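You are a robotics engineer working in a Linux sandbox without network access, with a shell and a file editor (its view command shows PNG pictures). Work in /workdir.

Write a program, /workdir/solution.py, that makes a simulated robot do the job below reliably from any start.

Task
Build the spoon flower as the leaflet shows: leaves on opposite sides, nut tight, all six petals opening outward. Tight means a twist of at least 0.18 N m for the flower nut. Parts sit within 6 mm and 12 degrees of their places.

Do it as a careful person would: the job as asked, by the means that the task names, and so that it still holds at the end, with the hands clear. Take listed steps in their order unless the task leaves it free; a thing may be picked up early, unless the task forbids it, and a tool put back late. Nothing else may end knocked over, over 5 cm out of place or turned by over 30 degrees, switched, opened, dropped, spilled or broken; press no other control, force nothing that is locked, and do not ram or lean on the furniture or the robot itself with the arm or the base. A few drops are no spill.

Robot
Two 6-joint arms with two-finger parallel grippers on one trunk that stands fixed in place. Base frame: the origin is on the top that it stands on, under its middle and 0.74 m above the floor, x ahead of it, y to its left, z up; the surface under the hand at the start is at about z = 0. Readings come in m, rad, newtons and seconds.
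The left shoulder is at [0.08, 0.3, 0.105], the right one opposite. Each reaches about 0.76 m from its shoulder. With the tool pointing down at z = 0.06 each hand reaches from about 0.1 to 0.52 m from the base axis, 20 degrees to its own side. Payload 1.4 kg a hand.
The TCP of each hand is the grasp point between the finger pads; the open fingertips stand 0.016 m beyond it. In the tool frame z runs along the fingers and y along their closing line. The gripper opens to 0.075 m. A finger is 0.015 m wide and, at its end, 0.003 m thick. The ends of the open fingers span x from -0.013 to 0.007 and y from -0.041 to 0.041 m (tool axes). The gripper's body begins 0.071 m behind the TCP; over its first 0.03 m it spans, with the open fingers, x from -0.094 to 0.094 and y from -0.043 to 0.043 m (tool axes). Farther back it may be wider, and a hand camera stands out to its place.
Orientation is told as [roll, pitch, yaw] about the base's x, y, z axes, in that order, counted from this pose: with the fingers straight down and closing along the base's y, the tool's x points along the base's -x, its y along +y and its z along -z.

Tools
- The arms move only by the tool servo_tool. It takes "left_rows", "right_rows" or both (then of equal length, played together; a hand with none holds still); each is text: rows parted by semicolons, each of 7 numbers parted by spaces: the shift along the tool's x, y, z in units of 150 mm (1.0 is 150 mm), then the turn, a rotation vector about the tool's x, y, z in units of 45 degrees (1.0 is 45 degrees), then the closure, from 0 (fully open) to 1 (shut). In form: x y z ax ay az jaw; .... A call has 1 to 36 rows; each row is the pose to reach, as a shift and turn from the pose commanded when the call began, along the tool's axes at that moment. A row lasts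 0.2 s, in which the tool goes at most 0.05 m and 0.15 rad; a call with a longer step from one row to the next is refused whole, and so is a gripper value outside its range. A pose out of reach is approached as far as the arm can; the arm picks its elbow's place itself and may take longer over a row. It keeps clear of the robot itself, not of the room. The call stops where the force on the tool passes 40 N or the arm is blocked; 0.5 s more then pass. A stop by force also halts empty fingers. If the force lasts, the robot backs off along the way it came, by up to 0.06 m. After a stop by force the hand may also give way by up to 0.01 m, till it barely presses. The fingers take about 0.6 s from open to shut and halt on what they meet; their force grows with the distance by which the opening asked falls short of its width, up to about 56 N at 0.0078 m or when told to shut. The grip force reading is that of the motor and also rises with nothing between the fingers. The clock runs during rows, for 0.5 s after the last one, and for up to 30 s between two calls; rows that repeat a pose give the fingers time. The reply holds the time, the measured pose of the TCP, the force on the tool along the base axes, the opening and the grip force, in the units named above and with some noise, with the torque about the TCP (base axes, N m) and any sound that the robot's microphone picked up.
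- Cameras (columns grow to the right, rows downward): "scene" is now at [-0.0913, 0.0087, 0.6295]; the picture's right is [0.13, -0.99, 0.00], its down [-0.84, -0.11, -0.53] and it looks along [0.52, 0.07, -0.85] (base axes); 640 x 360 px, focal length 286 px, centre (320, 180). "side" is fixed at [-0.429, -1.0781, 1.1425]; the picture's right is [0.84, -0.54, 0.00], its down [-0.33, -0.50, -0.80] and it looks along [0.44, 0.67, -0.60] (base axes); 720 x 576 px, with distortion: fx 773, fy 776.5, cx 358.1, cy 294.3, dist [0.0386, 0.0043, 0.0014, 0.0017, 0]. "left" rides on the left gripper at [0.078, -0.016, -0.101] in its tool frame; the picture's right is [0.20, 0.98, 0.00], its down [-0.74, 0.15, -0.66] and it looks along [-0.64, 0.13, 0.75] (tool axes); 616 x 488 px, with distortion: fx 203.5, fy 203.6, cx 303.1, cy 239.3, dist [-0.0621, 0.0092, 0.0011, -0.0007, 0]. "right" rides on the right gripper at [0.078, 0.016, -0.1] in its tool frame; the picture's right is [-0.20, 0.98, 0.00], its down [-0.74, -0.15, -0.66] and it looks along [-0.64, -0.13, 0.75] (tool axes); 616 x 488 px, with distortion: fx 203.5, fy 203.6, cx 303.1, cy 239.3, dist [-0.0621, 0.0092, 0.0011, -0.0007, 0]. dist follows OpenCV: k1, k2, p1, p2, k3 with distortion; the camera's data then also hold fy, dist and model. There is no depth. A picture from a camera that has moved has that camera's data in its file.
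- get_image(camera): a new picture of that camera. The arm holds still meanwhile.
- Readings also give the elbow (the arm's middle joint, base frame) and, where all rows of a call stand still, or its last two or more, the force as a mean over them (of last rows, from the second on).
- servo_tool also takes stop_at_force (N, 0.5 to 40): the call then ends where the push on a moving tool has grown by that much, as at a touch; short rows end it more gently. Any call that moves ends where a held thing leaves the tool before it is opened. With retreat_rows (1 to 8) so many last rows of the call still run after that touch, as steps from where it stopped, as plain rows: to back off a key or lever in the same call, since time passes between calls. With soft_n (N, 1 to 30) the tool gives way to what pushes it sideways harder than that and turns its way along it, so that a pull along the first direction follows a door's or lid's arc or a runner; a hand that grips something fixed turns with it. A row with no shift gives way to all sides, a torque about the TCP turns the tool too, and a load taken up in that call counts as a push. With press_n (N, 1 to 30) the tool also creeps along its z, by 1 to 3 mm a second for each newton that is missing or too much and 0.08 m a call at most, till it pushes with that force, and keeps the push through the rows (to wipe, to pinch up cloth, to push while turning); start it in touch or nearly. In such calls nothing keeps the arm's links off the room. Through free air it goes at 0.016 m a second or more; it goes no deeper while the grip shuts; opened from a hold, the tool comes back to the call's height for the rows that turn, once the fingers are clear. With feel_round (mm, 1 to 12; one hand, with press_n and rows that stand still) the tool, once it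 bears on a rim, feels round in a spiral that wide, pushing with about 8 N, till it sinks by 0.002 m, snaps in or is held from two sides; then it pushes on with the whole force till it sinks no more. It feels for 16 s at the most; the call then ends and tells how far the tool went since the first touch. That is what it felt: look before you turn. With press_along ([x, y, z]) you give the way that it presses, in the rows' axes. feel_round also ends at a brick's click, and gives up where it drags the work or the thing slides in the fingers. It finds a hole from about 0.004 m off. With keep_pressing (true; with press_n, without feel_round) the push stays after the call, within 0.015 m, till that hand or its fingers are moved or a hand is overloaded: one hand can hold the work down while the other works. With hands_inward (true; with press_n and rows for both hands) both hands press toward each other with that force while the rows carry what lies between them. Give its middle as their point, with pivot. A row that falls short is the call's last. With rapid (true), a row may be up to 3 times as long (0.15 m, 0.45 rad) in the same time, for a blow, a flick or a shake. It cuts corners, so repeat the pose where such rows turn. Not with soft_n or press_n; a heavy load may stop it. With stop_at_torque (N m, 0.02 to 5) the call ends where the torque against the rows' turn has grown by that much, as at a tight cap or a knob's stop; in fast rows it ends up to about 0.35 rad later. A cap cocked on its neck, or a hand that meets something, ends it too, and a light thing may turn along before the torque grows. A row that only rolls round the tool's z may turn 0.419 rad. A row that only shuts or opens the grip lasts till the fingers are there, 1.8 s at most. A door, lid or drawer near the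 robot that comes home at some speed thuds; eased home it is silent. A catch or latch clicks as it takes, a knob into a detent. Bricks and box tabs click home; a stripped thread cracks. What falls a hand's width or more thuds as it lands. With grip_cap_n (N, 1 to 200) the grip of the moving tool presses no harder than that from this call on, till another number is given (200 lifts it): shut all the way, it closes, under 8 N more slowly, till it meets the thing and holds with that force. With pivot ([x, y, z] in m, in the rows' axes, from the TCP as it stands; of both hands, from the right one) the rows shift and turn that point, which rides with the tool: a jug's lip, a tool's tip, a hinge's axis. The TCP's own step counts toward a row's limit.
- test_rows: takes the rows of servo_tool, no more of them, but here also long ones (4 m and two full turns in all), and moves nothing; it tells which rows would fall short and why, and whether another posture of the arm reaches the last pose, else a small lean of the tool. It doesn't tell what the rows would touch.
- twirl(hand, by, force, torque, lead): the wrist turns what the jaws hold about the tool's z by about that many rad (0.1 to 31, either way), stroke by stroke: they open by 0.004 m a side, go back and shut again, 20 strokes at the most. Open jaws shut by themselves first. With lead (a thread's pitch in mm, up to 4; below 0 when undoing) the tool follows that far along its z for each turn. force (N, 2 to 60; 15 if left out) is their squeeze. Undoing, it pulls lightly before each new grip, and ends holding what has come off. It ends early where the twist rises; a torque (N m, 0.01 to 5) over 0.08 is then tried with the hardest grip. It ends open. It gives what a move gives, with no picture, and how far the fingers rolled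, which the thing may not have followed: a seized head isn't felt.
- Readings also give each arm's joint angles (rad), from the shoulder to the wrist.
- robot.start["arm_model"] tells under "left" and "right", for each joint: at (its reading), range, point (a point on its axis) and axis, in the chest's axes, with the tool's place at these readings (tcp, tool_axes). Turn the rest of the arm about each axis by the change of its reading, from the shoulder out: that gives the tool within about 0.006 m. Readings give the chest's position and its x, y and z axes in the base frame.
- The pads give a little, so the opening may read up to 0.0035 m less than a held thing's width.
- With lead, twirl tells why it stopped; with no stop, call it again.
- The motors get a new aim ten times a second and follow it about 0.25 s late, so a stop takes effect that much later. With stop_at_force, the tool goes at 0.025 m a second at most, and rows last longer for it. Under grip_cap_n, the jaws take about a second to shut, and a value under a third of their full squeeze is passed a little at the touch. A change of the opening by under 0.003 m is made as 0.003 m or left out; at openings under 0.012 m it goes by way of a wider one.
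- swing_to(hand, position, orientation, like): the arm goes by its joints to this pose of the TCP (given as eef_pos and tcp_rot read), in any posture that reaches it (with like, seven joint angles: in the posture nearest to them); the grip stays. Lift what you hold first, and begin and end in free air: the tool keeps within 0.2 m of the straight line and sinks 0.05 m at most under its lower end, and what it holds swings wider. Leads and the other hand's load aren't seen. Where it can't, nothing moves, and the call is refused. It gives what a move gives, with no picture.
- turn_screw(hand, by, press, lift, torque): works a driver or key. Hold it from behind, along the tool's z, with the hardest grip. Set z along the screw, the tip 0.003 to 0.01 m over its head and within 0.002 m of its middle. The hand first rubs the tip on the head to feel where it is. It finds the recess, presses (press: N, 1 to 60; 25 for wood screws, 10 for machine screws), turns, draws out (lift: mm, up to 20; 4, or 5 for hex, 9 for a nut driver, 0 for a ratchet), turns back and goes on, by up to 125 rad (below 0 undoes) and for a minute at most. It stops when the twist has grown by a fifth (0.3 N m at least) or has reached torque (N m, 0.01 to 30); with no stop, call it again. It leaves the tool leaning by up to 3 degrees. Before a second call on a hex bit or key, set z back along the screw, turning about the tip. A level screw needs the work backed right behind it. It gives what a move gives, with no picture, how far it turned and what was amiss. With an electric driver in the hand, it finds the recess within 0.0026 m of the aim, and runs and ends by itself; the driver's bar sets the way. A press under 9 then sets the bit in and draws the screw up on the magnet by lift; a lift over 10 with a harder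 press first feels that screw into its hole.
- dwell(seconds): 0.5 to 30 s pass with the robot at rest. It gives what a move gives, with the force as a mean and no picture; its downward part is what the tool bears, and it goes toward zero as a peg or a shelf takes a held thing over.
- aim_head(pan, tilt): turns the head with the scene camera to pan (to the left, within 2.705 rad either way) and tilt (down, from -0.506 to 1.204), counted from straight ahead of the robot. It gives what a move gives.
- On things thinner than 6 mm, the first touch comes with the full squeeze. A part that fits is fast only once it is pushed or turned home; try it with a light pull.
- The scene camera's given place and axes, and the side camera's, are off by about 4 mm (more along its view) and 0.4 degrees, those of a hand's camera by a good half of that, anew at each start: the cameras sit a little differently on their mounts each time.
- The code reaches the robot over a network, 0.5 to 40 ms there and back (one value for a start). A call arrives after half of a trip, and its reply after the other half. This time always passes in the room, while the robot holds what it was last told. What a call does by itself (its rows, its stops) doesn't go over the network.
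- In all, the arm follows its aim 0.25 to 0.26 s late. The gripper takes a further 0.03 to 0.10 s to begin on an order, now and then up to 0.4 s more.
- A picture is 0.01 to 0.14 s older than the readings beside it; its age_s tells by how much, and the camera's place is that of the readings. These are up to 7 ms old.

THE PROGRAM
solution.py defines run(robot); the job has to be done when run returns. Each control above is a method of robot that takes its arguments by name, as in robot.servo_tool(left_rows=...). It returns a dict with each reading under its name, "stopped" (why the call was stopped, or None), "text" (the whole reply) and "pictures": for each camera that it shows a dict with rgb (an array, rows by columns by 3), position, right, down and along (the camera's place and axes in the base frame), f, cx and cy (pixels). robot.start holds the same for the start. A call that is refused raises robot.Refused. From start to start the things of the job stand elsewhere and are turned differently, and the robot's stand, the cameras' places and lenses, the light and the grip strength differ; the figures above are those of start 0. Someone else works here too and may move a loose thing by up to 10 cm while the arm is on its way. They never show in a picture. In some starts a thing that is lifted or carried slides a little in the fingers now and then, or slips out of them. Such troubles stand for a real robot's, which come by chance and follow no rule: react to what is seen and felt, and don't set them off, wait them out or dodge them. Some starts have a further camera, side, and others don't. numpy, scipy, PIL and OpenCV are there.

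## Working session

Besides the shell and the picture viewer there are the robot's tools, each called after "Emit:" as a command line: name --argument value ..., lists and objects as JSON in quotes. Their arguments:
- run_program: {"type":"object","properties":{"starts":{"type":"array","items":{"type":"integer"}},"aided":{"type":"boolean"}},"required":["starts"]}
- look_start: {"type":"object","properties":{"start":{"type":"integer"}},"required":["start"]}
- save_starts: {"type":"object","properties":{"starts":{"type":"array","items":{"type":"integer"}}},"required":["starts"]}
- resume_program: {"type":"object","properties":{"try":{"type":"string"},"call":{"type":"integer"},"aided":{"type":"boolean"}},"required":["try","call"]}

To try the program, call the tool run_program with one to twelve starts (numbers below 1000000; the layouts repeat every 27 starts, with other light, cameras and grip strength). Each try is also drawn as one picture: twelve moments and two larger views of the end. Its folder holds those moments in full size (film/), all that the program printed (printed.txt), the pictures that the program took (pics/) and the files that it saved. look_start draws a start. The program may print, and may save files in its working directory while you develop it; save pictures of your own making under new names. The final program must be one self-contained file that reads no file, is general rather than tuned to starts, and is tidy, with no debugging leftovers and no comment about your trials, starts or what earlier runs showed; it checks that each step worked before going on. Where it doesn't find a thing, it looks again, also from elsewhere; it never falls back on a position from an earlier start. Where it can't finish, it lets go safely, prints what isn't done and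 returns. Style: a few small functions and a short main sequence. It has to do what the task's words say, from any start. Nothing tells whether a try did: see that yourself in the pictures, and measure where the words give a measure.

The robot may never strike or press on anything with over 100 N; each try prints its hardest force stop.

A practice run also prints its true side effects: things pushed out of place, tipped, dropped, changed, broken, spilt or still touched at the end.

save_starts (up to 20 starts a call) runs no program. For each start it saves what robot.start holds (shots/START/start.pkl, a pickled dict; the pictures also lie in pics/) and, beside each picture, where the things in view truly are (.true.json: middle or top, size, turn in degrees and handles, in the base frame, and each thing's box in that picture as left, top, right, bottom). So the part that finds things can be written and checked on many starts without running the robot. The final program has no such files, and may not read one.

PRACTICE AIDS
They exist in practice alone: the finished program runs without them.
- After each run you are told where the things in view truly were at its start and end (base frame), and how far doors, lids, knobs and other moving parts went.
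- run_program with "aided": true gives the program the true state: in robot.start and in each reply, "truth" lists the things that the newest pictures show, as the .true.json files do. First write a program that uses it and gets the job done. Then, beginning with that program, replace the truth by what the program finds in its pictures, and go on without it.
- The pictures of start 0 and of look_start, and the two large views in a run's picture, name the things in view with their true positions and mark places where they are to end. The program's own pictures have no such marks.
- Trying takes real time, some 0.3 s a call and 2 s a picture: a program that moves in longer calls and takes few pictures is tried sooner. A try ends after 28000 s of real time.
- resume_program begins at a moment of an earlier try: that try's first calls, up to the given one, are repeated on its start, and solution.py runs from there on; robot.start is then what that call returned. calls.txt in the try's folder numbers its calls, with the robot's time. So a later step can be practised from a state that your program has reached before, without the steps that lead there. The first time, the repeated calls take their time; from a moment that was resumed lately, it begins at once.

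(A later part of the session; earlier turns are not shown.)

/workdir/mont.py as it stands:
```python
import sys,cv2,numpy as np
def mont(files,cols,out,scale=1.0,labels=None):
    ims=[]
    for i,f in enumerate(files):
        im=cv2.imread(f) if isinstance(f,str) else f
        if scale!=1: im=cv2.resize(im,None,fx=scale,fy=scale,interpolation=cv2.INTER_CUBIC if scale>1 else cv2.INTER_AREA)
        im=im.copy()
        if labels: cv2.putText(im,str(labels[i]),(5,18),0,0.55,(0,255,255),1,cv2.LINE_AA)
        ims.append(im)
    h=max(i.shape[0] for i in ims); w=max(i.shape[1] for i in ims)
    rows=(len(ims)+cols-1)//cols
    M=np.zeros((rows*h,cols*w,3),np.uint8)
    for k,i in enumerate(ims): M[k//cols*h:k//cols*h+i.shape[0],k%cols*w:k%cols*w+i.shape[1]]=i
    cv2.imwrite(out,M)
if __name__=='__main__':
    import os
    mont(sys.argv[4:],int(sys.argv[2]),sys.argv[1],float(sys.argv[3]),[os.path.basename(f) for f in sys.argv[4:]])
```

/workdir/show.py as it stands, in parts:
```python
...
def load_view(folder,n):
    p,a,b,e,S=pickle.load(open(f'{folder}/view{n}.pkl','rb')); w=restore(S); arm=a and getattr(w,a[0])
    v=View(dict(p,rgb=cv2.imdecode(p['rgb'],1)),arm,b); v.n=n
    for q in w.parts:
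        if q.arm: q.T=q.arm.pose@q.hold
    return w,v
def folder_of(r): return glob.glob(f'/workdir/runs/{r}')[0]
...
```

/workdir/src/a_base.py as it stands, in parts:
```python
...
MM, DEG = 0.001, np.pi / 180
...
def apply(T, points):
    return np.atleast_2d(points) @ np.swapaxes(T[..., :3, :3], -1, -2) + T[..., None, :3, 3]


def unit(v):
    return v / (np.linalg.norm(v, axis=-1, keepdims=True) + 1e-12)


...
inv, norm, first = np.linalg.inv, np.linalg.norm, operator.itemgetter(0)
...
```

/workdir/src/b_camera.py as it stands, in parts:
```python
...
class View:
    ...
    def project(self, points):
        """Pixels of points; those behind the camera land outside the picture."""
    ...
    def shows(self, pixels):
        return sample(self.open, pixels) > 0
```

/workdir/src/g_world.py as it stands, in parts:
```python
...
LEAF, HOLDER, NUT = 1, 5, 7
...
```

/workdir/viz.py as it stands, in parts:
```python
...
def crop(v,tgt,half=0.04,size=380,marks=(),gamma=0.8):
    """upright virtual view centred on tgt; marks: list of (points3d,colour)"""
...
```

```bash
cd /workdir; cat dev2.py; echo ------; cat x1.py; echo ------; cat build.py ed.py data.py; echo -----; cat t9.py
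```

```text
"""dev harness, appended to the program for aided runs"""
import sys,pickle,os,time,traceback; sys.path.insert(0,'/workdir')
np.set_printoptions(precision=2,suppress=True,linewidth=200)
NAME={'stem sleeve':'sleeve','spoon leaf':'leaf','petal holder':'holder','centre disc':'disc','flower nut':'nut','spoon petal':'petal','flower stand':'stand','stem parts board':'stem board','petal board':'petal board'}
REC=[];TRUTH={};T0=time.time();LOG=open('log.txt','w',buffering=1); NCALL=[0]; WORLD=[]; LAST={}; U6=np.array([MM]*3+[DEG]*3); FITS=[]
def log(*a): print(f'{time.time()-T0:5.0f} c{NCALL[0]} v{len(REC)}',*a,file=LOG)
class Spy:
    def __init__(s,r): s.r=r
    def __getattr__(s,k):
        f=getattr(s.r,k)
        if not callable(f) or k=='Refused': return f
        def g(**a):
            NCALL[0]+=1; r=f(**a); LAST[k]=r
            if k=='get_image':
                s.truth=r.get('truth',[])
                for t in s.truth: TRUTH[t['name'],tuple(t['centre'])]=dict(t,n=len(REC))
            elif r.get('stopped') or any('out of reach' in key for key in r):
                log('STOP',k,r.get('stopped'),{key:r[key] for key in r if 'reach' in key or 'force' in key or 'torque' in key},[x.q/DEG for x in WORLD[0].arms] if WORLD else '')
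                pickle.dump((a,{key:r[key] for key in r if key!='pictures'},[x.command for x in WORLD[0].arms] if WORLD else None),open(f'stop{NCALL[0]}.pkl','wb'))
            return r
        return g
_init=View.__init__
def _hook(s,p,a,b):
    _init(s,p,a,b); s.n=len(REC); REC.append(1)
    pickle.dump((dict(p,rgb=cv2.imencode('.png',p['rgb'])[1]),a and (a.side,a.play.copy(),a.gap),b,a and a.errors,WORLD and state(WORLD[0],False)),open(f'view{s.n}.pkl','wb'))
View.__init__=_hook
_winit=World.__init__
def _whook(s,robot): _winit(s,Spy(robot)); WORLD[:]=[s]
World.__init__=_whook
def safe(f,*a,**k):
    try: f and f(*a,**k)
    except Exception as e: log('hook error',repr(e),traceback.extract_tb(e.__traceback__)[-1].lineno)
def around(name,before=None,after=None):
    g=globals()[name]
    def h(*a,**k):
        t=time.time(); safe(before,*a,**k)
        try: r=g(*a,**k)
        except Failed as e:
            if not hasattr(e,'told'): e.told=1; log('FAILED in',name,e,[f.name for f in traceback.extract_tb(e.__traceback__)][1:],fits(),np.array(LAST.get('lag',[])))
            raise
        safe(after,r,time.time()-t,*a,**k); return r
    globals()[name]=h
def after(name,f): around(name,None,f)
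def state(w,full=True): return dict(errors=[a.errors for a in w.arms],end=w.end,clutter=w.clutter if full else None,parts=[(p.kind,p.T,p.score,p.arm and p.arm.side,p.hold,p.width) for p in w.parts],built=dict(w.built),tight=w.tight,truth=list(TRUTH.values()) if full else getattr(w.robot,'truth',None) if 'truth' in w.robot.__dict__ else None,views=len(REC),q=[a.q for a in w.arms],gap=[a.gap for a in w.arms],play=[a.play for a in w.arms],jaw=[a.jaw for a in w.arms],bias=[a.bias for a in w.arms],call=NCALL[0])
def dump(name): pickle.dump(state(WORLD[0]),open(f'{name}.pkl','wb'))
def restore(robot,file,AT=0):
    S=pickle.load(open(file,'rb')); w=World(robot); w.end=S['end']; w.limits[1,1]=w.end+0.045; w.clutter=S['clutter']; w.tight=S['tight']; w.parts=[]
    for a,e,j,b,p in zip(w.arms,S['errors'],S['jaw'],S['bias'],S['play']): a.errors,a.jaw,a.bias,a.play=e,j,b,p
    for k,T,s,side,hold,width in S['parts']:
        p=Part(k,T,s); p.arm,p.hold,p.width=side and getattr(w,side),hold,width; w.parts.append(p)
    w.stand=w.parts[0]
    for k,T in S['built'].items(): w.record(k,w.stand.T@T)
    NCALL[0]+=AT or S['call']; return w
def tr(kind,p):
    T=[t for t in TRUTH.values() if NAME.get(t['name'])==kind]; new=[t for t in T if t['n']>=len(REC)-1 and norm(p-t['centre'])<0.03]
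    return min(new or T,key=lambda t:norm(p-t['centre']),default=dict(centre=[0,0,0],yaw=0,tilt=0))
def offset(w): return (apply(w.stand.T,[0,0,0.0945])[0]-tr('stand',w.stand.T[:3,3])['centre'])
def versus(kind,T):
    m=apply(T,SHAPES[kind].points); m=apply(T,SHAPES[kind].middle)[0]; t=tr(kind,m)
    return f"true-seen {(t['centre']-m+offset(WORLD[0]))/MM} yaw {t['yaw']}/{heading(T[:3,0])/DEG:.0f} tilt {t['tilt']}/{np.arccos(T[2,2].clip(-1,1))/DEG:.1f}"
def report(w):
    off=np.mean([(p.middle-tr(p.kind,p.middle)['centre'])*[1,1,0] for p in w.parts[:3]],0); out=[]
    for p in w.parts[3:]:
        t=tr(p.kind,p.middle); out.append(f"{p.kind[:2]}{p.score*100:.0f}/{norm(p.middle-off-t['centre'])/MM:.0f}/{np.arccos(p.T[2,2].clip(-1,1))/DEG-t['tilt']:.0f}")
    return f"stand {w.stand.T[:3,3]/MM} yaw {heading(w.stand.T[:3,0])/DEG:.0f} "+' '.join(out)
def fits(n=8):
    s=' '.join(f'{x*100:.0f}' for x in FITS[-n:]); FITS.clear(); return '['+s+']'
def tilt(T): return round(float(np.arccos(-T[2,2].clip(-1,1))/DEG))
after('fit',lambda r,*a,**k:FITS.append(r[1].mean()))
after('look_closer',lambda r,t,w,p,*a:log('   closer',[(v.n,v.arm.side[0],round(float(norm(v.eye-p)),2)) for v in r],round(t)))
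after('find_fixtures',lambda r,t,*a:log('   fixtures',round(t)))
after('find_parts',lambda r,t,w,v,k,*a:log('   found',k,np.array([p.score for p in w.loose(k)]),round(t)))
after('survey',lambda r,t,w:(log('SURVEY',report(w),round(t)),dump(f'survey{len(w.built)}')))
around('mount',lambda w,s:(dump(f'mount{s}'),log('MOUNT',s,STEPS[s][0])),lambda r,t,*a:log('  mounted',round(t)))
around('tighten',lambda w:(dump('tighten'),log('TIGHTEN')),lambda r,t,*a:log('  tight',round(t)))
around('take',lambda w,a,p,c:log('  take',a.side,p.kind,p.middle/MM,'tilt',tilt(p.T@c.poses[0]),'rel',tilt(c.poses[0]),'merit',round(c.best/MM,1)))
def _before_close(w,a,p,pose,width): FITS.clear(); LAST['T']=p.T
around('close_on',_before_close,lambda r,t,w,a,p,pose,width:log('   closed',fits(),'gap',round(a.gap/MM,1),'moved',untwist(inv(LAST['T'])@a.pose@p.hold)/U6,'miss',(p.hold@pose)[:3,3]/MM))
around('put',lambda w,a,place:log('  put',a.side,place[:3,3]/MM))
around('hand_over',lambda *a:(dump(f'over{len(WORLD[0].built)}'),log('  hand over')))
after('meeting',lambda r,t,*a:log('   meeting',r[0][:3,3]/MM,'rel',tilt(r[1]),round(t)))
after('better_place',lambda r,t,*a:log('  better place',r[0].side,round(t)))
around('enter',lambda w,p,seat:(dump(f'enter{len(w.built)}'),LAST.update(seat=seat),log('  enter',w.left.q/DEG)))
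def _before_measure(w,p,posts): FITS.clear(); LAST['hold']=p.hold
around('measure',_before_measure,lambda T,t,w,p,posts:log('   measure',fits(),'off',untwist(inv(rim_of(w,p.kind,LAST['seat']))@T)/U6,'hold',(untwist(inv(PAD)@p.hold@inv(LAST['hold'])@PAD)/U6).round(1),versus(p.kind,T)))
around('lower',lambda *a:LAST.pop('lag',0),lambda r,t,w,p,seat:log('  lowered',untwist(inv(seat)@w.left.pose@p.hold)/U6,np.array(LAST.pop('lag',[]))))
around('confirm',lambda *a:FITS.clear(),lambda r,t,w,s,seat:log('  confirm',s,r,fits(),untwist(inv(seat)@w.stand.T@w.built[s])/U6 if r else '',versus(STEPS[s][0],seat)))
around('inspect',lambda w,p:(FITS.clear(),LAST.update(hold=p.hold)),lambda r,t,w,p:log('  inspect',fits(9),'hold',(untwist(inv(PAD)@p.hold@inv(LAST['hold'])@PAD)/U6).round(1),versus(p.kind,w.left.pose@p.hold),round(t)))
def _put_after(r,t,w,a,place): pass
for _n in 'put_away','free_hands','review','fetch': around(_n)
_glide=Arm.glide
def _ghook(s,start,end,*a,**k):
    _glide(s,start,end,*a,**k)
    if sys._getframe(1).f_code.co_name in('lower',): LAST.setdefault('lag',[]).append(round((s.pose-end)[2,3]/MM,1))
Arm.glide=_ghook
------
def run(robot):
    world=restore(robot,'/workdir/runs/045_start25/ready.pkl',986); arm=world.left; part=world.held(arm); seat=world.seat(8); LAST['seat']=seat; rim=rim_of(world,'petal',seat)
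    posts=[forward('right',world.right.q)]; posts=[world.right.pose]
    def look():
        left=arm; views=[world.look(left),world.look(world.right)]; pad,T,hand=left.pose@PAD,left.pose@part.hold,(hand_solids(left.gap),left.pose)
        for v in views: register(world,v,T[:3,3],[hand,(part.shape.solids,T)])
        T,met=fit(part.shape,T,views,np.array([2,2,2,.5,2,.5])*U6,(5,5,4,3,2,2,1.5,1.5),[hand,(world.stand.shape.solids,world.stand.T)],loose=0.25*MM,frame=pad)
        part.hold=inv(left.pose)@T; return untwist(inv(rim)@T)/U6,met.mean()
    H0=part.hold
    def scan(top):
        t=np.linspace(0,1,41)[1:]; r=np.minimum(t/0.7,(1-t)/0.3)
        way=np.r_[np.c_[np.zeros((6,2)),-np.linspace(1.25,7.5,6)],np.c_[2.5*r*np.cos(t*10*np.pi),3.5*r*np.sin(t*10*np.pi),np.full(40,-7.5)],[[0,0,-9],[0,0,-10]]]*MM
        arm.wiggle(arm.joints(top@shift(*way.T)@inv(part.hold)))
    trials=[('P',x,y) for x,y in [(0,0),(.7,0),(-.7,0),(0,1),(0,-1),(1.4,0),(-1.4,0),(0,2),(0,-2),(0,0),(.7,.7),(-.7,-.7),(.7,-.7),(-.7,.7),(0,0)]]+[('S',x,y) for x,y in [(0,0),(1.4,0),(-1.4,0),(0,2),(0,-2),(1.4,2),(-1.4,-2),(0,3),(0,-3),(2.2,0),(-2.2,0),(1.4,-2),(-1.4,2)]]
    try:
        for s,x,y in trials:
            top=rim@shift(x*MM,y*MM,5*MM); arm.settle(top@inv(part.hold),0.4*MM,4); a,m=look()
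            if s=='P': arm.glide(top@inv(part.hold),shift(z=-10*MM)@top@inv(part.hold),1.2*MM)
            else: scan(top)
            lag=(arm.pose@part.hold-top)[2,3]/MM+10; b,n=look()
            log(s,x,y,'hover',a[:3].round(1),'down',b.round(1),'lag',round(lag,1),'IN' if b[2]<-2.3 else '--',round(m,2),round(n,2),'hold',(untwist(inv(PAD)@part.hold@inv(H0)@PAD)/U6).round(1),versus('petal',arm.pose@part.hold).split(']')[1])
            arm.glide(arm.pose,shift(z=7*MM-b[2]*MM)@arm.pose,3*MM)
    except Failed as e: print('Trouble',e); dump('end')
    print(round(time.time()-T0),len(REC))
------
import glob,sys
def text(extra=''):
    return '\n\n'.join(open(f).read() for f in sorted(glob.glob('/workdir/src/*.py')))+extra
if __name__=='__main__':
    extra=''.join('\n\n'+open(f).read() for f in sys.argv[1:])
    open('/workdir/solution.py','w').write(text(extra))
def sub(f,a,b,n=1):
    f=f if '/' in f or f.endswith('.py') else [x for x in __import__('glob').glob('/workdir/src/*.py') if x.split('/')[-1].startswith(f+'_')][0]
    s=open(f).read(); assert s.count(a)>=1,(f,a); assert n!=1 or s.count(a)==1,(f,a,s.count(a)); open(f,'w').write(s.replace(a,b))
"""offline replay of survey records"""
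from core import *
import pickle,glob,os,time
NAME={'stem sleeve':'sleeve','spoon leaf':'leaf','petal holder':'holder','centre disc':'disc','flower nut':'nut','spoon petal':'petal'}
def truth_pose(t):
    k=NAME[t['name']]; return k,shift(*t['centre'])@turn('z',t['yaw']*DEG)@turn('y',t['tilt']*DEG)@shift(*-SHAPES[k].middle)
def world():
    w=World.__new__(World); w.robot=None; w.arms=[]
    for side in('left','right'):
        a=Arm.__new__(Arm); a.side=side; a.errors,a.play,a.gap,a.bias=ERROR_MEAN.copy(),np.zeros(6),0.075,np.zeros(6); a.q=FOLDED+[0.4 if side=='left' else -0.4,0,0,0,0,0]; w.arms.append(a)
    w.left,w.right=w.arms; w.parts=[]; w.stand=None; w.limits=np.array([[-0.35,-0.8,-1],[0.9,0.9,2]]); w.clutter=np.array([[0,0,-1.]]); return w
def load(s,cal=True):
    f=sorted(glob.glob(f'/workdir/runs/*_start{s}/survey.pkl'))[-1]; rec,truth,end=pickle.load(open(f,'rb')); w=world(); w.end=end; w.limits[1,1]=end+0.045; V=[]
    for p,a,b in rec:
        arm=None
        if a: arm=getattr(w,a[0]); arm.play,arm.gap=a[1:]
        V.append(View(dict(p,rgb=cv2.imdecode(p['rgb'],1)),arm,b))
    w.scene=V.pop(0); w.ages=[p.get('age_s') for p,a,b in rec[1:]]
    return w,V,truth
def kind(t): return NAME.get(t['name'],t['name'].replace(' parts','').replace('flower ',''))
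def calibrated(s):
    """cached: views calibrated on stand and boards"""
    w,V,truth=load(s); f=f'/tmp/cal{s}.pkl'
    if not os.path.exists(f):
        FLAT=np.array([0.03,0.03,1e-4,1e-4,1e-4,0.2]); Q=Votes(V,w.end); things=[]
        for k in('stand','stem board','petal board'):
            G=[guess(Q,k,0,p,0) for p in Q.peaks(k) if all(norm((p-t.middle)[:2])>0.1 for t in things)]; T,m=max(G,key=lambda g:g[1]); T[2,3]=0
            p=Part(k,T); p.spread=FLAT; things.append(p)
        calibrate(w.arms,V,things,(50,40,30,24,18,12,8,6,4,3,2,2,1.5))
        pickle.dump(([a.errors for a in w.arms],[v.noise for v in V],[(p.kind,p.T) for p in things]),open(f,'wb'))
    E,N,P=pickle.load(open(f,'rb'))
    for a,e in zip(w.arms,E): a.errors=e
    for v,n in zip(V,N): v.noise=n; v.place()
    w.parts=[Part(*p) for p in P]; w.stand=w.parts[0]
    return w,V,truth
def ortho(V,P,far=0.5):
    S=[]
    for v in V:
        px=v.project(P); im=sample(v.rgb,px).astype(np.float16); im[~v.shows(px)|(norm(P-v.eye,axis=-1)>far)]=np.nan; S.append(im)
    S=np.sort(np.array(S),0); n=(S[...,:1]==S[...,:1]).sum(0); return np.nan_to_num(np.take_along_axis(S,(n//2)[None].clip(max=len(S)-1),0)[0])[...,::-1].astype(np.uint8)
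def run(folder,state='survey0',upto=999):
    """world (from a state dump) and views of a run folder"""
    folder=glob.glob(f'/workdir/runs/{folder}*')[0] if not os.path.isdir(f'/workdir/runs/{folder}') else f'/workdir/runs/{folder}'
    w=world(); V=[]; w.built=[]; S=None
    if os.path.exists(f'{folder}/{state}.pkl'):
        S=pickle.load(open(f'{folder}/{state}.pkl','rb')); w.end=S['end']; w.limits[1,1]=w.end+0.045; w.clutter=S['clutter']; w.built=S['built']; w.truth=S['truth']
        w.parts=[Part(k,T,s) for k,T,s,*_ in S['parts']]; w.stand=w.parts[0]
        for a,e in zip(w.arms,S['errors']): a.errors=e
    for n in range(upto):
        f=f'{folder}/view{n}.pkl'
        if not os.path.exists(f): break
        V.append(view(w,f,S is None)); V[-1].n=n
    return w,V
def view(w,f,own=False):
    p,a,b,e=pickle.load(open(f,'rb'))[:4]; arm=None
    if a:
        arm=getattr(w,a[0]); arm.play,arm.gap=a[1:]
        if own: arm.errors=e
    return View(dict(p,rgb=cv2.imdecode(p['rgb'],1)),arm,b)
def restore(file):
    """offline world from a full state dump"""
    S=pickle.load(open(file,'rb')) if isinstance(file,str) else file; w=world(); w.built={}; w.end=S['end']; w.limits[1,1]=w.end+0.045; w.tight=S['tight']; w.truth=S['truth']
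    if S['clutter'] is not None: w.clutter=S['clutter']
    for a,*x in zip(w.arms,S['errors'],S['jaw'],S['bias'],S['play'],S['q'],S['gap']): a.errors,a.jaw,a.bias,a.play,a.q,a.gap=x
    for k,T,s,side,hold,width in S['parts']:
        p=Part(k,T,s); p.arm,p.hold,p.width=side and getattr(w,side),hold,width; w.parts.append(p)
    if w.parts: w.stand=w.parts[0]
    for k,T in S['built'].items(): w.record(k,w.stand.T@T)
    return w
-----
"""refit the petal's shape"""
from show import *
U=np.repeat([MM,DEG],3); f=folder_of('045_start25'); S=restore(f+'/ready.pkl'); hold=S.held(S.left).hold; sets=[]
def add(f,ns,hold,reg):
    V=[load_view(f,n)[1] for n in ns]; w=load_view(f,ns[0])[0]; left=w.left
    if hold is None: w2=load_view(f,ns[-1]+1)[0]; hold=w2.held(w2.left).hold
    T=left.pose@hold; sets.append([V,T,[(hand_solids(left.gap),left.pose),(w.stand.shape.solids,w.stand.T)]])
for ns in (0,1,2,3),(4,5,6,7),(8,9,10,11),(12,13,14),(15,16,17): add(f,ns,hold,0)
f=folder_of('044_start25')
for n in 109,112,121,127: add(f,(n,n+1,n+2),None,0)
def make(p):
    t,w,h,nx,nz,nw,nt,bx,bz,ang,L,W,egg,D,e,rim=p
    x,y,_=ring(1,0,36).T; R=np.c_[x*L/2,y*W/2*(1-egg*x),0*x]
    B=np.vstack([R]+[R*k-[0,0,rim+(D-rim)*(1-k**e)] for k in(1,0.85,0.6,0.25)]); B=apply(shift(bx,0,bz)@turn('y',-ang*DEG),B)
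    return Shape([box((-t/2,t/2),(-w/2,w/2),(0,h)),bar((0,h),(nx,nz),nw,nt),B])
p=np.array([2.2,6,24,7.2,33.2,6,2,23.9,53.3,51.2,57,37,0.15,7.5,2,0.4]); step=np.array([.2,.2,.6,.4,.4,.3,.2,.4,.4,.7,.5,.4,.03,.4,.3,.3])
def score(p,keep=False):
    sh=make(p); tot=[]
    for s in sets:
        T,met=fit(sh,s[1],s[0],np.array([2,2,2,3,3,3])*U,(4,3,2,2,1.5,1.5) if keep else (2,1.5,1.5),s[2],loose=0.8*MM); tot.append(met.mean())
        if keep: s[1]=T
    return np.mean(tot)
print(np.mean([fit(SHAPES['petal'],s[1],s[0],np.array([2,2,2,3,3,3])*U,(5,4,3,2,2,1.5,1.5),s[2],loose=0.8*MM)[1].mean() for s in sets]))
for it in range(7):
    score(p,True); best=score(p); print(it,round(best,4),p.round(2).tolist(),flush=True)
    for i in range(len(p)):
        a,b=[score(np.maximum(p+d*step*np.eye(len(p))[i],0.05)) for d in(-1,1)]; c=a+b-2*best
        d=np.clip((a-b)/(2*c),-1,1) if c<0 else np.sign(b-a); q=np.maximum(p+d*step*np.eye(len(p))[i],0.05); s=score(q)
        if s>best: p,best=q,s
```

```bash
cd /workdir; for d in runs/03[7-9]* runs/04*; do echo $d $(stat -c '%w' $d | cut -c12-19) $(stat -c '%y' $d/calls.txt | cut -c12-19) $(wc -l < $d/calls.txt) $(ls $d/pics | wc -l); done; cut -c1-170 runs/046_start25/log.txt; df -h /workdir | tail -1; du -sh runs
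```

```text
runs/037_start2 18:59:27 00:00:00 63 54
runs/037_start5 18:59:27 00:00:00 59 54
runs/038_start11 19:02:48 00:00:00 73 58
runs/038_start14 19:02:47 00:00:00 78 58
runs/038_start19 19:03:01 00:00:00 79 58
runs/038_start2 19:02:57 00:00:00 71 58
runs/038_start22 19:02:49 00:00:00 76 58
runs/038_start24 19:02:48 00:00:00 77 58
runs/038_start5 19:03:00 00:00:00 41 30
runs/038_start7 19:03:00 00:00:00 75 58
runs/039_start17 19:51:58 00:00:00 135 86
runs/039_start3 19:51:58 00:00:00 128 86
runs/039_start5 19:51:57 00:00:00 176 114
runs/039_start6 19:51:58 00:00:00 66 54
runs/040_start1 20:51:37 00:00:00 92 62
runs/040_start25 20:51:36 00:00:00 85 62
runs/041_start1 20:54:50 00:00:00 161 98
runs/041_start25 20:54:51 00:00:00 251 126
runs/042_start25 21:07:56 00:00:00 310 36
runs/043_start25 21:14:24 00:00:00 361 18
runs/044_start25 21:20:04 00:00:00 2016 786
runs/045_start25 22:10:45 00:00:00 988 36
runs/046_start25 22:33:42 00:00:00 1271 224
   72 c997 v4 P 0 0 hover [0.3 0.8 4.9] down [-0.1  1.3  0.6  0.8 -0.  -0.3] lag 5.3 -- 0.4 0.38 hold [-0.9 -0.2  0.2  0.2 -0.7  0.2]  yaw -156.0/-156 tilt 1/0.8
   83 c1007 v8 P 0.7 0 hover [ 1.  -0.5  5.2] down [ 1.1  1.2  0.6  0.6 -0.  -0.2] lag 5.4 -- 0.35 0.34 hold [-1.4 -0.5  0.3  0.6 -0.4  0.2]  yaw -156.0/-156 tilt 0/0.6
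   95 c1017 v12 P -0.7 0 hover [-1.4 -0.9  6.2] down [-1.4  0.7  2.1  0.9 -0.2 -0.2] lag 6.9 -- 0.39 0.4 hold [-1.1  0.8 -0.4  1.6 -0.5  0.2]  yaw -155.0/-156 tilt 1/0.9
  106 c1026 v16 P 0 1 hover [0.4 1.2 5. ] down [-0.2  1.9  1.4  0.6  0.1 -0.3] lag 6.5 -- 0.44 0.41 hold [-0.4  0.7 -0.3  1.8 -1.   0.7]  yaw -154.0/-156 tilt 0/0.6
  117 c1035 v20 P 0 -1 hover [ 0.4 -0.9  4.8] down [ 0.5  1.2  0.8  0.6 -0.1 -0. ] lag 6.0 -- 0.47 0.44 hold [-0.7 -0.1 -0.3  2.  -1.1  0.8]  yaw -154.0/-156 tilt 0/0.6
  128 c1045 v24 P 1.4 0 hover [1.3 0.2 5.5] down [ 0.7  1.2  0.4  0.6  0.  -0.1] lag 5.2 -- 0.38 0.42 hold [ 0.1  0.7 -0.2  2.2 -1.4  0.9]  yaw -153.0/-156 tilt 1/0.6
  141 c1055 v28 P -1.4 0 hover [-1.1 -0.7  4.6] down [-1.7  1.5  1.7  0.4  0.3  0. ] lag 6.7 -- 0.49 0.48 hold [-0.7 -0.1 -0.4  2.3 -1.2  1. ]  yaw -154.0/-156 tilt 1/0.5
  150 c1063 v32 P 0 2 hover [-0.5  1.5  5.3] down [-1.3  3.5  1.8  0.7  0.4  0. ] lag 6.5 -- 0.4 0.46 hold [-0.6  0.5 -0.5  2.3 -1.2  1.2]  yaw -153.0/-156 tilt 1/0.8
  162 c1073 v36 P 0 -2 hover [-0.2 -1.4  5.9] down [-1.   0.4  1.6  1.1  0.4 -0.1] lag 6.4 -- 0.37 0.46 hold [ 0.1  1.2 -0.4  2.4 -1.7  1.2]  yaw -153.0/-156 tilt 1/1.1
  173 c1083 v40 P 0 0 hover [ 0.4 -1.2  3. ] down [ 0.6  2.1  1.   0.4  0.1 -0.1] lag 5.6 -- 0.45 0.44 hold [ 0.2  0.7 -0.1  2.5 -1.5  1.4]  yaw -153.0/-156 tilt 1/0.4
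  182 c1091 v44 P 0.7 0.7 hover [0.6 0.5 5.1] down [1.3 1.  0.1 0.4 0.3 0.1] lag 4.8 -- 0.44 0.46 hold [-0.7 -0.1 -0.3  2.3 -1.2  1.6]  yaw -153.0/-156 tilt 1/0.4
  193 c1101 v48 P -0.7 -0.7 hover [-0.6 -0.7  4.5] down [-1.3 -0.5  1.5  0.8 -0.   0.3] lag 6.4 -- 0.39 0.43 hold [-0.2  0.9 -0.5  2.8 -1.7  1.1]  yaw -152.0/-155 tilt 1/
  205 c1111 v52 P 0.7 -0.7 hover [ 0.5 -2.1  3.3] down [1.3 0.3 0.  0.3 0.2 0.4] lag 4.6 -- 0.44 0.47 hold [-0.7  0.  -0.1  2.5 -1.1  1.2]  yaw -153.0/-155 tilt 1/0.4
  216 c1121 v56 P -0.7 0.7 hover [0.3 0.9 4.8] down [-1.4  2.   1.3  1.   0.3 -0.2] lag 5.9 -- 0.34 0.5 hold [-0.3  0.1 -0.3  2.6 -0.9  1.3]  yaw -153.0/-156 tilt 2/1.1
  225 c1129 v60 P 0 0 hover [-0.9 -0.2  4.8] down [-1.3  1.5  1.3  0.5  0.3  0. ] lag 6.0 -- 0.47 0.45 hold [ 0.3  0.8 -0.1  2.5 -1.   1.3]  yaw -153.0/-156 tilt 1/0.6
  242 c1140 v64 S 0 0 hover [ 0.2 -0.3  4.9] down [ 1.1  1.7  0.3  0.7 -0.1  0.4] lag 4.9 -- 0.43 0.42 hold [-0.4  0.1 -0.7  2.2 -1.   1.1]  yaw -152.0/-155 tilt 1/0.7
  257 c1151 v68 S 1.4 0 hover [ 0.6 -0.2  6.4] down [ 1.3  1.3 -4.4  0.3 -0.   0.2] lag 0.9 IN 0.38 0.41 hold [-0.2  0.9 -0.2  2.1 -0.7  1.3]  yaw -153.0/-155 tilt 1/0.3
  276 c1162 v72 S -1.4 0 hover [-0.9 -0.2  5. ] down [-2.2 -1.3  1.3 -0.3  0.2  0.9] lag 6.6 -- 0.46 0.45 hold [-0.4  0.5  0.3  2.5  0.9  1.2]  yaw -152.0/-155 tilt 1/0.4
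  291 c1172 v76 S 0 2 hover [-0.6  0.8  5.1] down [-2.   3.2  1.8  0.7  0.5  0.5] lag 6.6 -- 0.43 0.41 hold [-0.1  1.   0.5  2.4  2.2  1.6]  yaw -153.0/-155 tilt 2/0.9
  309 c1183 v80 S 0 -2 hover [ 0.3 -2.8  4.4] down [-1.  -0.7  1.3  0.9  0.6  0.1] lag 6.0 -- 0.44 0.47 hold [-0.2  0.4  0.3  2.3  1.4  2. ]  yaw -152.0/-156 tilt 2/1.1
  326 c1194 v84 S 1.4 2 hover [1.1 1.4 6.3] down [ 1.4  0.8 -6.7  0.  -0.  -0.4] lag -1.2 IN 0.43 0.44 hold [0.3 0.5 0.4 2.5 1.7 2.3]  yaw -152.0/-156 tilt 1/0.0
  341 c1203 v88 S -1.4 -2 hover [-1.5 -1.9  5.3] down [-3.  -3.2  1.  -0.3  0.8  1. ] lag 5.9 -- 0.44 0.47 hold [0.  0.1 0.6 2.1 3.2 2.8]  yaw -151.0/-155 tilt 1/0.8
  355 c1214 v92 S 0 3 hover [-0.2  3.   4.5] down [ 0.2  2.6  1.  -0.3  0.2  1.1] lag 6.0 -- 0.38 0.33 hold [-0.5 -0.6  0.9  2.2  4.8  2.9]  yaw -151.0/-155 tilt 0/0.3
  372 c1225 v96 S 0 -3 hover [-1.6 -3.7  5.2] down [-1.8 -1.1  1.2  0.7  1.1  0.2] lag 6.2 -- 0.46 0.48 hold [-0.1 -0.9  1.2  2.   5.6  3.7]  yaw -151.0/-155 tilt 2/1.3
  387 c1236 v100 S 2.2 0 hover [ 3.3 -0.6  3.9] down [ 1.9  0.6 -0.6  0.1  0.4  0.1] lag 4.0 -- 0.45 0.44 hold [-1.1 -2.4  1.1  2.1  5.6  4.4]  yaw -151.0/-156 tilt 2/0.4
  406 c1247 v104 S -2.2 0 hover [-1.8  0.2  5. ] down [-1.9 -0.1  1.   1.1 -0.   0. ] lag 5.9 -- 0.43 0.37 hold [-1.3 -2.9  0.8  2.4  5.7  4.2]  yaw -150.0/-156 tilt 1/1.
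  422 c1258 v108 S 1.4 -2 hover [ 1.2 -2.9  5.2] down [ 1.3 -3.1 -3.5  0.6 -0.8 -0.2] lag 1.3 IN 0.31 0.38 hold [-0.8 -1.9 -0.1  3.1  5.2  3.5]  yaw -149.0/-156 tilt 2/0.
  440 c1269 v112 S -1.4 2 hover [0.8 2.3 4.3] down [-0.7  2.6 -0.3  0.2  0.3  0.1] lag 4.8 -- 0.38 0.33 hold [-0.7 -2.2  0.3  3.6  6.3  3.2]  yaw -147.0/-156 tilt 4/0.3
/dev/vda        252G  4.2G   77G   6% /
1.5G	runs
```

```bash
cd /workdir; cat show.py t7.py viz.py core.py; cat mock4.py; head -c 1500 runs/046_start25/calls.txt
```

```text
"""overlay the world's belief on recorded views: show.py RUN first last [half] [cols]; each view is drawn with the state recorded at the following view"""
from data import *
from viz import crop
from mont import mont
import sys
def load_view(folder,n):
    p,a,b,e,S=pickle.load(open(f'{folder}/view{n}.pkl','rb')); w=restore(S); arm=a and getattr(w,a[0])
    v=View(dict(p,rgb=cv2.imdecode(p['rgb'],1)),arm,b); v.n=n
    for q in w.parts:
        if q.arm: q.T=q.arm.pose@q.hold
    return w,v
def folder_of(r): return glob.glob(f'/workdir/runs/{r}')[0]
if __name__=='__main__':
    f=folder_of(sys.argv[1]); half=float(sys.argv[4]) if len(sys.argv)>4 else 0.03; I=[];L=[]
    for n in range(int(sys.argv[2]),int(sys.argv[3])+1):
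        w,v=load_view(f,n); held=[p for p in w.parts if p.arm]
        c=held[0].middle if held and held[0].kind!='petal' else apply(held[0].T,[0,0,0.02])[0] if held else apply(w.stand.T,[0,0,0.17])[0]
        I.append(crop(v,c,half,300,[(apply(p.T,outline(p.shape,p.T,v)[0]),(0,0,255) if p.arm else (0,255,0)) for p in w.parts if p.arm or p is w.stand])); L.append(f'{n} {v.arm.side} {norm(v.eye-c):.2f}')
    mont(I,int(sys.argv[5]) if len(sys.argv)>5 else 4,'/workdir/v/a.png',1,L)
from show import *
f=folder_of(sys.argv[1]); I=[];L=[]; half=float(sys.argv[2]); step=int(sys.argv[3])
for n in map(int,sys.argv[5:]):
    w,v=load_view(f,n); part=w.held(w.left); c=rim_of(w,'petal',w.seat(step))[:3,3]
    I.append(crop(v,c,half,200)); d=v.eye-c; L.append(f'{n} az{wrap(heading(d)-heading(w.seat(step)[:3,0]))/DEG:.0f} el{np.arcsin(d[2]/norm(d))/DEG:.0f}')
mont(I,int(sys.argv[4]),'v/a.png',1,L)
from core import *
from mont import mont
def crop(v,tgt,half=0.04,size=380,marks=(),gamma=0.8):
    """upright virtual view centred on tgt; marks: list of (points3d,colour)"""
    tgt=np.array(tgt,float); z=unit(tgt-v.eye); dist=norm(tgt-v.eye); x=unit(np.cross(z,[0,0,1.])); y=np.cross(z,x)
    u=(np.arange(size)-size/2+.5)/(size/2)*half; U,W=np.meshgrid(u,u)
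    px=v.project(tgt+U[...,None]*x+W[...,None]*y).astype(np.float32)
    im=cv2.remap(np.ascontiguousarray(v.rgb[:,:,::-1]),px[...,0],px[...,1],cv2.INTER_CUBIC); im=(255*(im/255.)**gamma).astype(np.uint8)
    for P,c in marks:
        d=np.atleast_2d(P)-v.eye; s=dist/(d@z); a=((d@x)*s/half*size/2+size/2-.5); b=((d@y)*s/half*size/2+size/2-.5)
        for i,j in zip(a,b):
            if abs(i)<1e4 and abs(j)<1e4: cv2.circle(im,(int(i*16),int(j*16)),14,c,-1,cv2.LINE_AA,4)
    return im
def over(v,shape,T,half=0.04,size=380,tgt=None,screens=()):
    tgt=apply(T,shape.points.mean(0))[0] if tgt is None else tgt
    return crop(v,tgt,half,size,[(apply(T,outline(shape,T,v,screens)[0]),(0,0,255))])
import glob
for _f in sorted(glob.glob('/workdir/src/*.py')): exec(compile(open(_f).read(),_f,'exec'))
np.set_printoptions(precision=2,suppress=True,linewidth=200)
"""full-flow dry run from a survey dump, with perception stubbed: python3 mock4.py 039_start17"""
import sys,runpy,os,time,pickle; sys.path.insert(0,'/workdir')
from mock import Mock
import numpy as np
folder=sys.argv[1]; s=int(folder.split('start')[1]); m=Mock(s); G=runpy.run_path('/workdir/solution.py'); G=G['run'].__globals__
S=pickle.load(open(f'/workdir/runs/{folder}/survey0.pkl','rb')); m.truth=S['truth']
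def survey(w):
    if w.parts: print('second survey'); sys.exit()
    w.clutter=S['clutter']; w.parts=[G['Part'](k,T,s) for k,T,s,*_ in S['parts']]; w.stand=w.parts[0]; w.stand.T=G['shift'](*w.stand.T[:3,3])@G['turn']('z',-np.pi/2)
    for a,e in zip(w.arms,S['errors']): a.errors=e
G['survey']=survey; G['bench_end']=lambda v:S['end']; G['fit']=lambda shape,T,*a,**k:(T,np.full(9,.8))
_st=m.servo_tool
def servo(**k):
    r=_st(**k); w=G['WORLD'][0]
    for a in w.arms:
        if a.jaw==1: m.gap[a.side]=r[a.side+'_finger_gap']=W.get(a.side,0.025)
    if 'stop_at_torque' in k:
        W['n']=W.get('n',0)+1
        if W['n']>4: r['stopped']='torque'
    return r
m.servo_tool=servo; W={}
_c=G['close_on']
def close_on(w,a,p,pose,width): W[a.side]=width; _c(w,a,p,pose,width)
G['close_on']=close_on
import cProfile; t=time.time(); cProfile.runctx('G["run"](m)',globals(),{},'prof'); print('calls',m.calls,'sim',m.t,'real',time.time()-t)
1 0.8 s swing_to
2 1.5 s swing_to
3 3.9 s servo_tool
4 6.2 s servo_tool
5 7.5 s aim_head
6 7.5 s get_image
7 8.9 s servo_tool
8 10.6 s servo_tool
9 11.8 s servo_tool
10 12.9 s servo_tool
11 19.6 s servo_tool
12 21.6 s servo_tool
13 21.6 s get_image
14 23.8 s servo_tool
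15 23.8 s get_image
16 25.9 s servo_tool
17 25.9 s get_image
18 27.8 s servo_tool
19 33.2 s servo_tool
20 33.2 s get_image
21 35.2 s servo_tool
22 35.2 s get_image
23 37.6 s servo_tool
24 37.7 s get_image
25 40.0 s servo_tool
26 40.1 s get_image
27 43.7 s servo_tool
28 43.7 s get_image
29 47.3 s servo_tool
30 48.9 s servo_tool
31 48.9 s get_image
32 50.9 s servo_tool
33 50.9 s get_image
34 55.1 s servo_tool
35 56.9 s servo_tool
36 60.9 s servo_tool
37 60.9 s get_image
38 64.7 s servo_tool
39 64.7 s get_image
40 67.3 s servo_tool
41 67.3 s get_image
42 70.2 s servo_tool
43 70.2 s get_image
44 71.8 s servo_tool
45 75.6 s servo_tool
46 75.6 s get_image
47 79.0 s servo_tool
48 80.8 s servo_tool
49 80.8 s get_image
50 83.8 s servo_tool
51 85.3 s servo_tool
52 85.4 s get_image
53 88.1 s servo_tool
54 91.4 s servo_tool
55 94.5 s servo_tool
56 96.0 s servo_tool
57 96.0 s get_image
58 100.8 s servo_tool
59 104.5 s servo_tool
60 107.8 s servo_tool
61 107.9 s get_image
62 109.3 s servo_tool
63 113.7 s servo_tool
64 115.8 s servo_tool
65 115.8 s get_image
66 118.2 s servo_tool
67 122.7 s servo_tool
68 122.8 s get_image
69 124.8 s servo_tool
70 126.3 s servo_tool
71 126.4 s get_image
72 128.2 s servo_tool
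73 129.7 s servo_t
```

```bash
cd /workdir; cat > t10.py <<'E'
from show import *
I=[];L=[]
for r,ns in ('046_start25',(1,67,83,43)),('044_start25',None):
    f=folder_of(r)
    if ns is None:
        c=[]
        for n in range(40,130):
            w,v=load_view(f,n)
            if HOLDER in w.built:
                p=apply(w.stand.T,[0,0,.165])[0]
                if v.shows(v.project(p)): c.append((norm(v.eye-p),n,np.arcsin(unit(v.eye-p)[2])/DEG))
        print([(round(a,3),n,round(e)) for a,n,e in sorted(c)][:40]); continue
    for n in ns:
        w,v=load_view(f,n); c=apply(w.stand.T,[0,0,.165])[0]; I.append(crop(v,c,0.035,600)); L.append(f'{n} {norm(v.eye-c):.3f}')
mont(I,2,'v/a.png',1,L)
E
OMP_NUM_THREADS=1 python3 t10.py
```

```text
[(np.float64(0.099), 121, 27), (np.float64(0.103), 127, 29), (np.float64(0.104), 118, 30), (np.float64(0.104), 124, 30), (np.float64(0.105), 115, 30), (np.float64(0.105), 109, 31), (np.float64(0.105), 111, 18), (np.float64(0.105), 113, 17), (np.float64(0.105), 112, 30), (np.float64(0.106), 117, 17), (np.float64(0.106), 119, 16), (np.float64(0.106), 107, 17), (np.float64(0.107), 125, 18), (np.float64(0.107), 123, 19), (np.float64(0.11), 106, 32), (np.float64(0.113), 129, 12), (np.float64(0.115), 53, 18), (np.float64(0.115), 51, 18), (np.float64(0.115), 49, 17), (np.float64(0.119), 86, 14), (np.float64(0.12), 88, 14), (np.float64(0.122), 58, 39), (np.float64(0.128), 76, 16), (np.float64(0.129), 94, 16), (np.float64(0.129), 74, 15), (np.float64(0.13), 102, 40), (np.float64(0.13), 92, 15), (np.float64(0.131), 45, 26), (np.float64(0.131), 70, 17), (np.float64(0.131), 57, 27), (np.float64(0.132), 82, 18), (np.float64(0.132), 59, 26), (np.float64(0.132), 68, 17), (np.float64(0.133), 100, 20), (np.float64(0.133), 80, 18), (np.float64(0.133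), 98, 20), (np.float64(0.136), 46, 24), (np.float64(0.136), 64, 17), (np.float64(0.141), 56, 23), (np.float64(0.147), 55, 49)]
```

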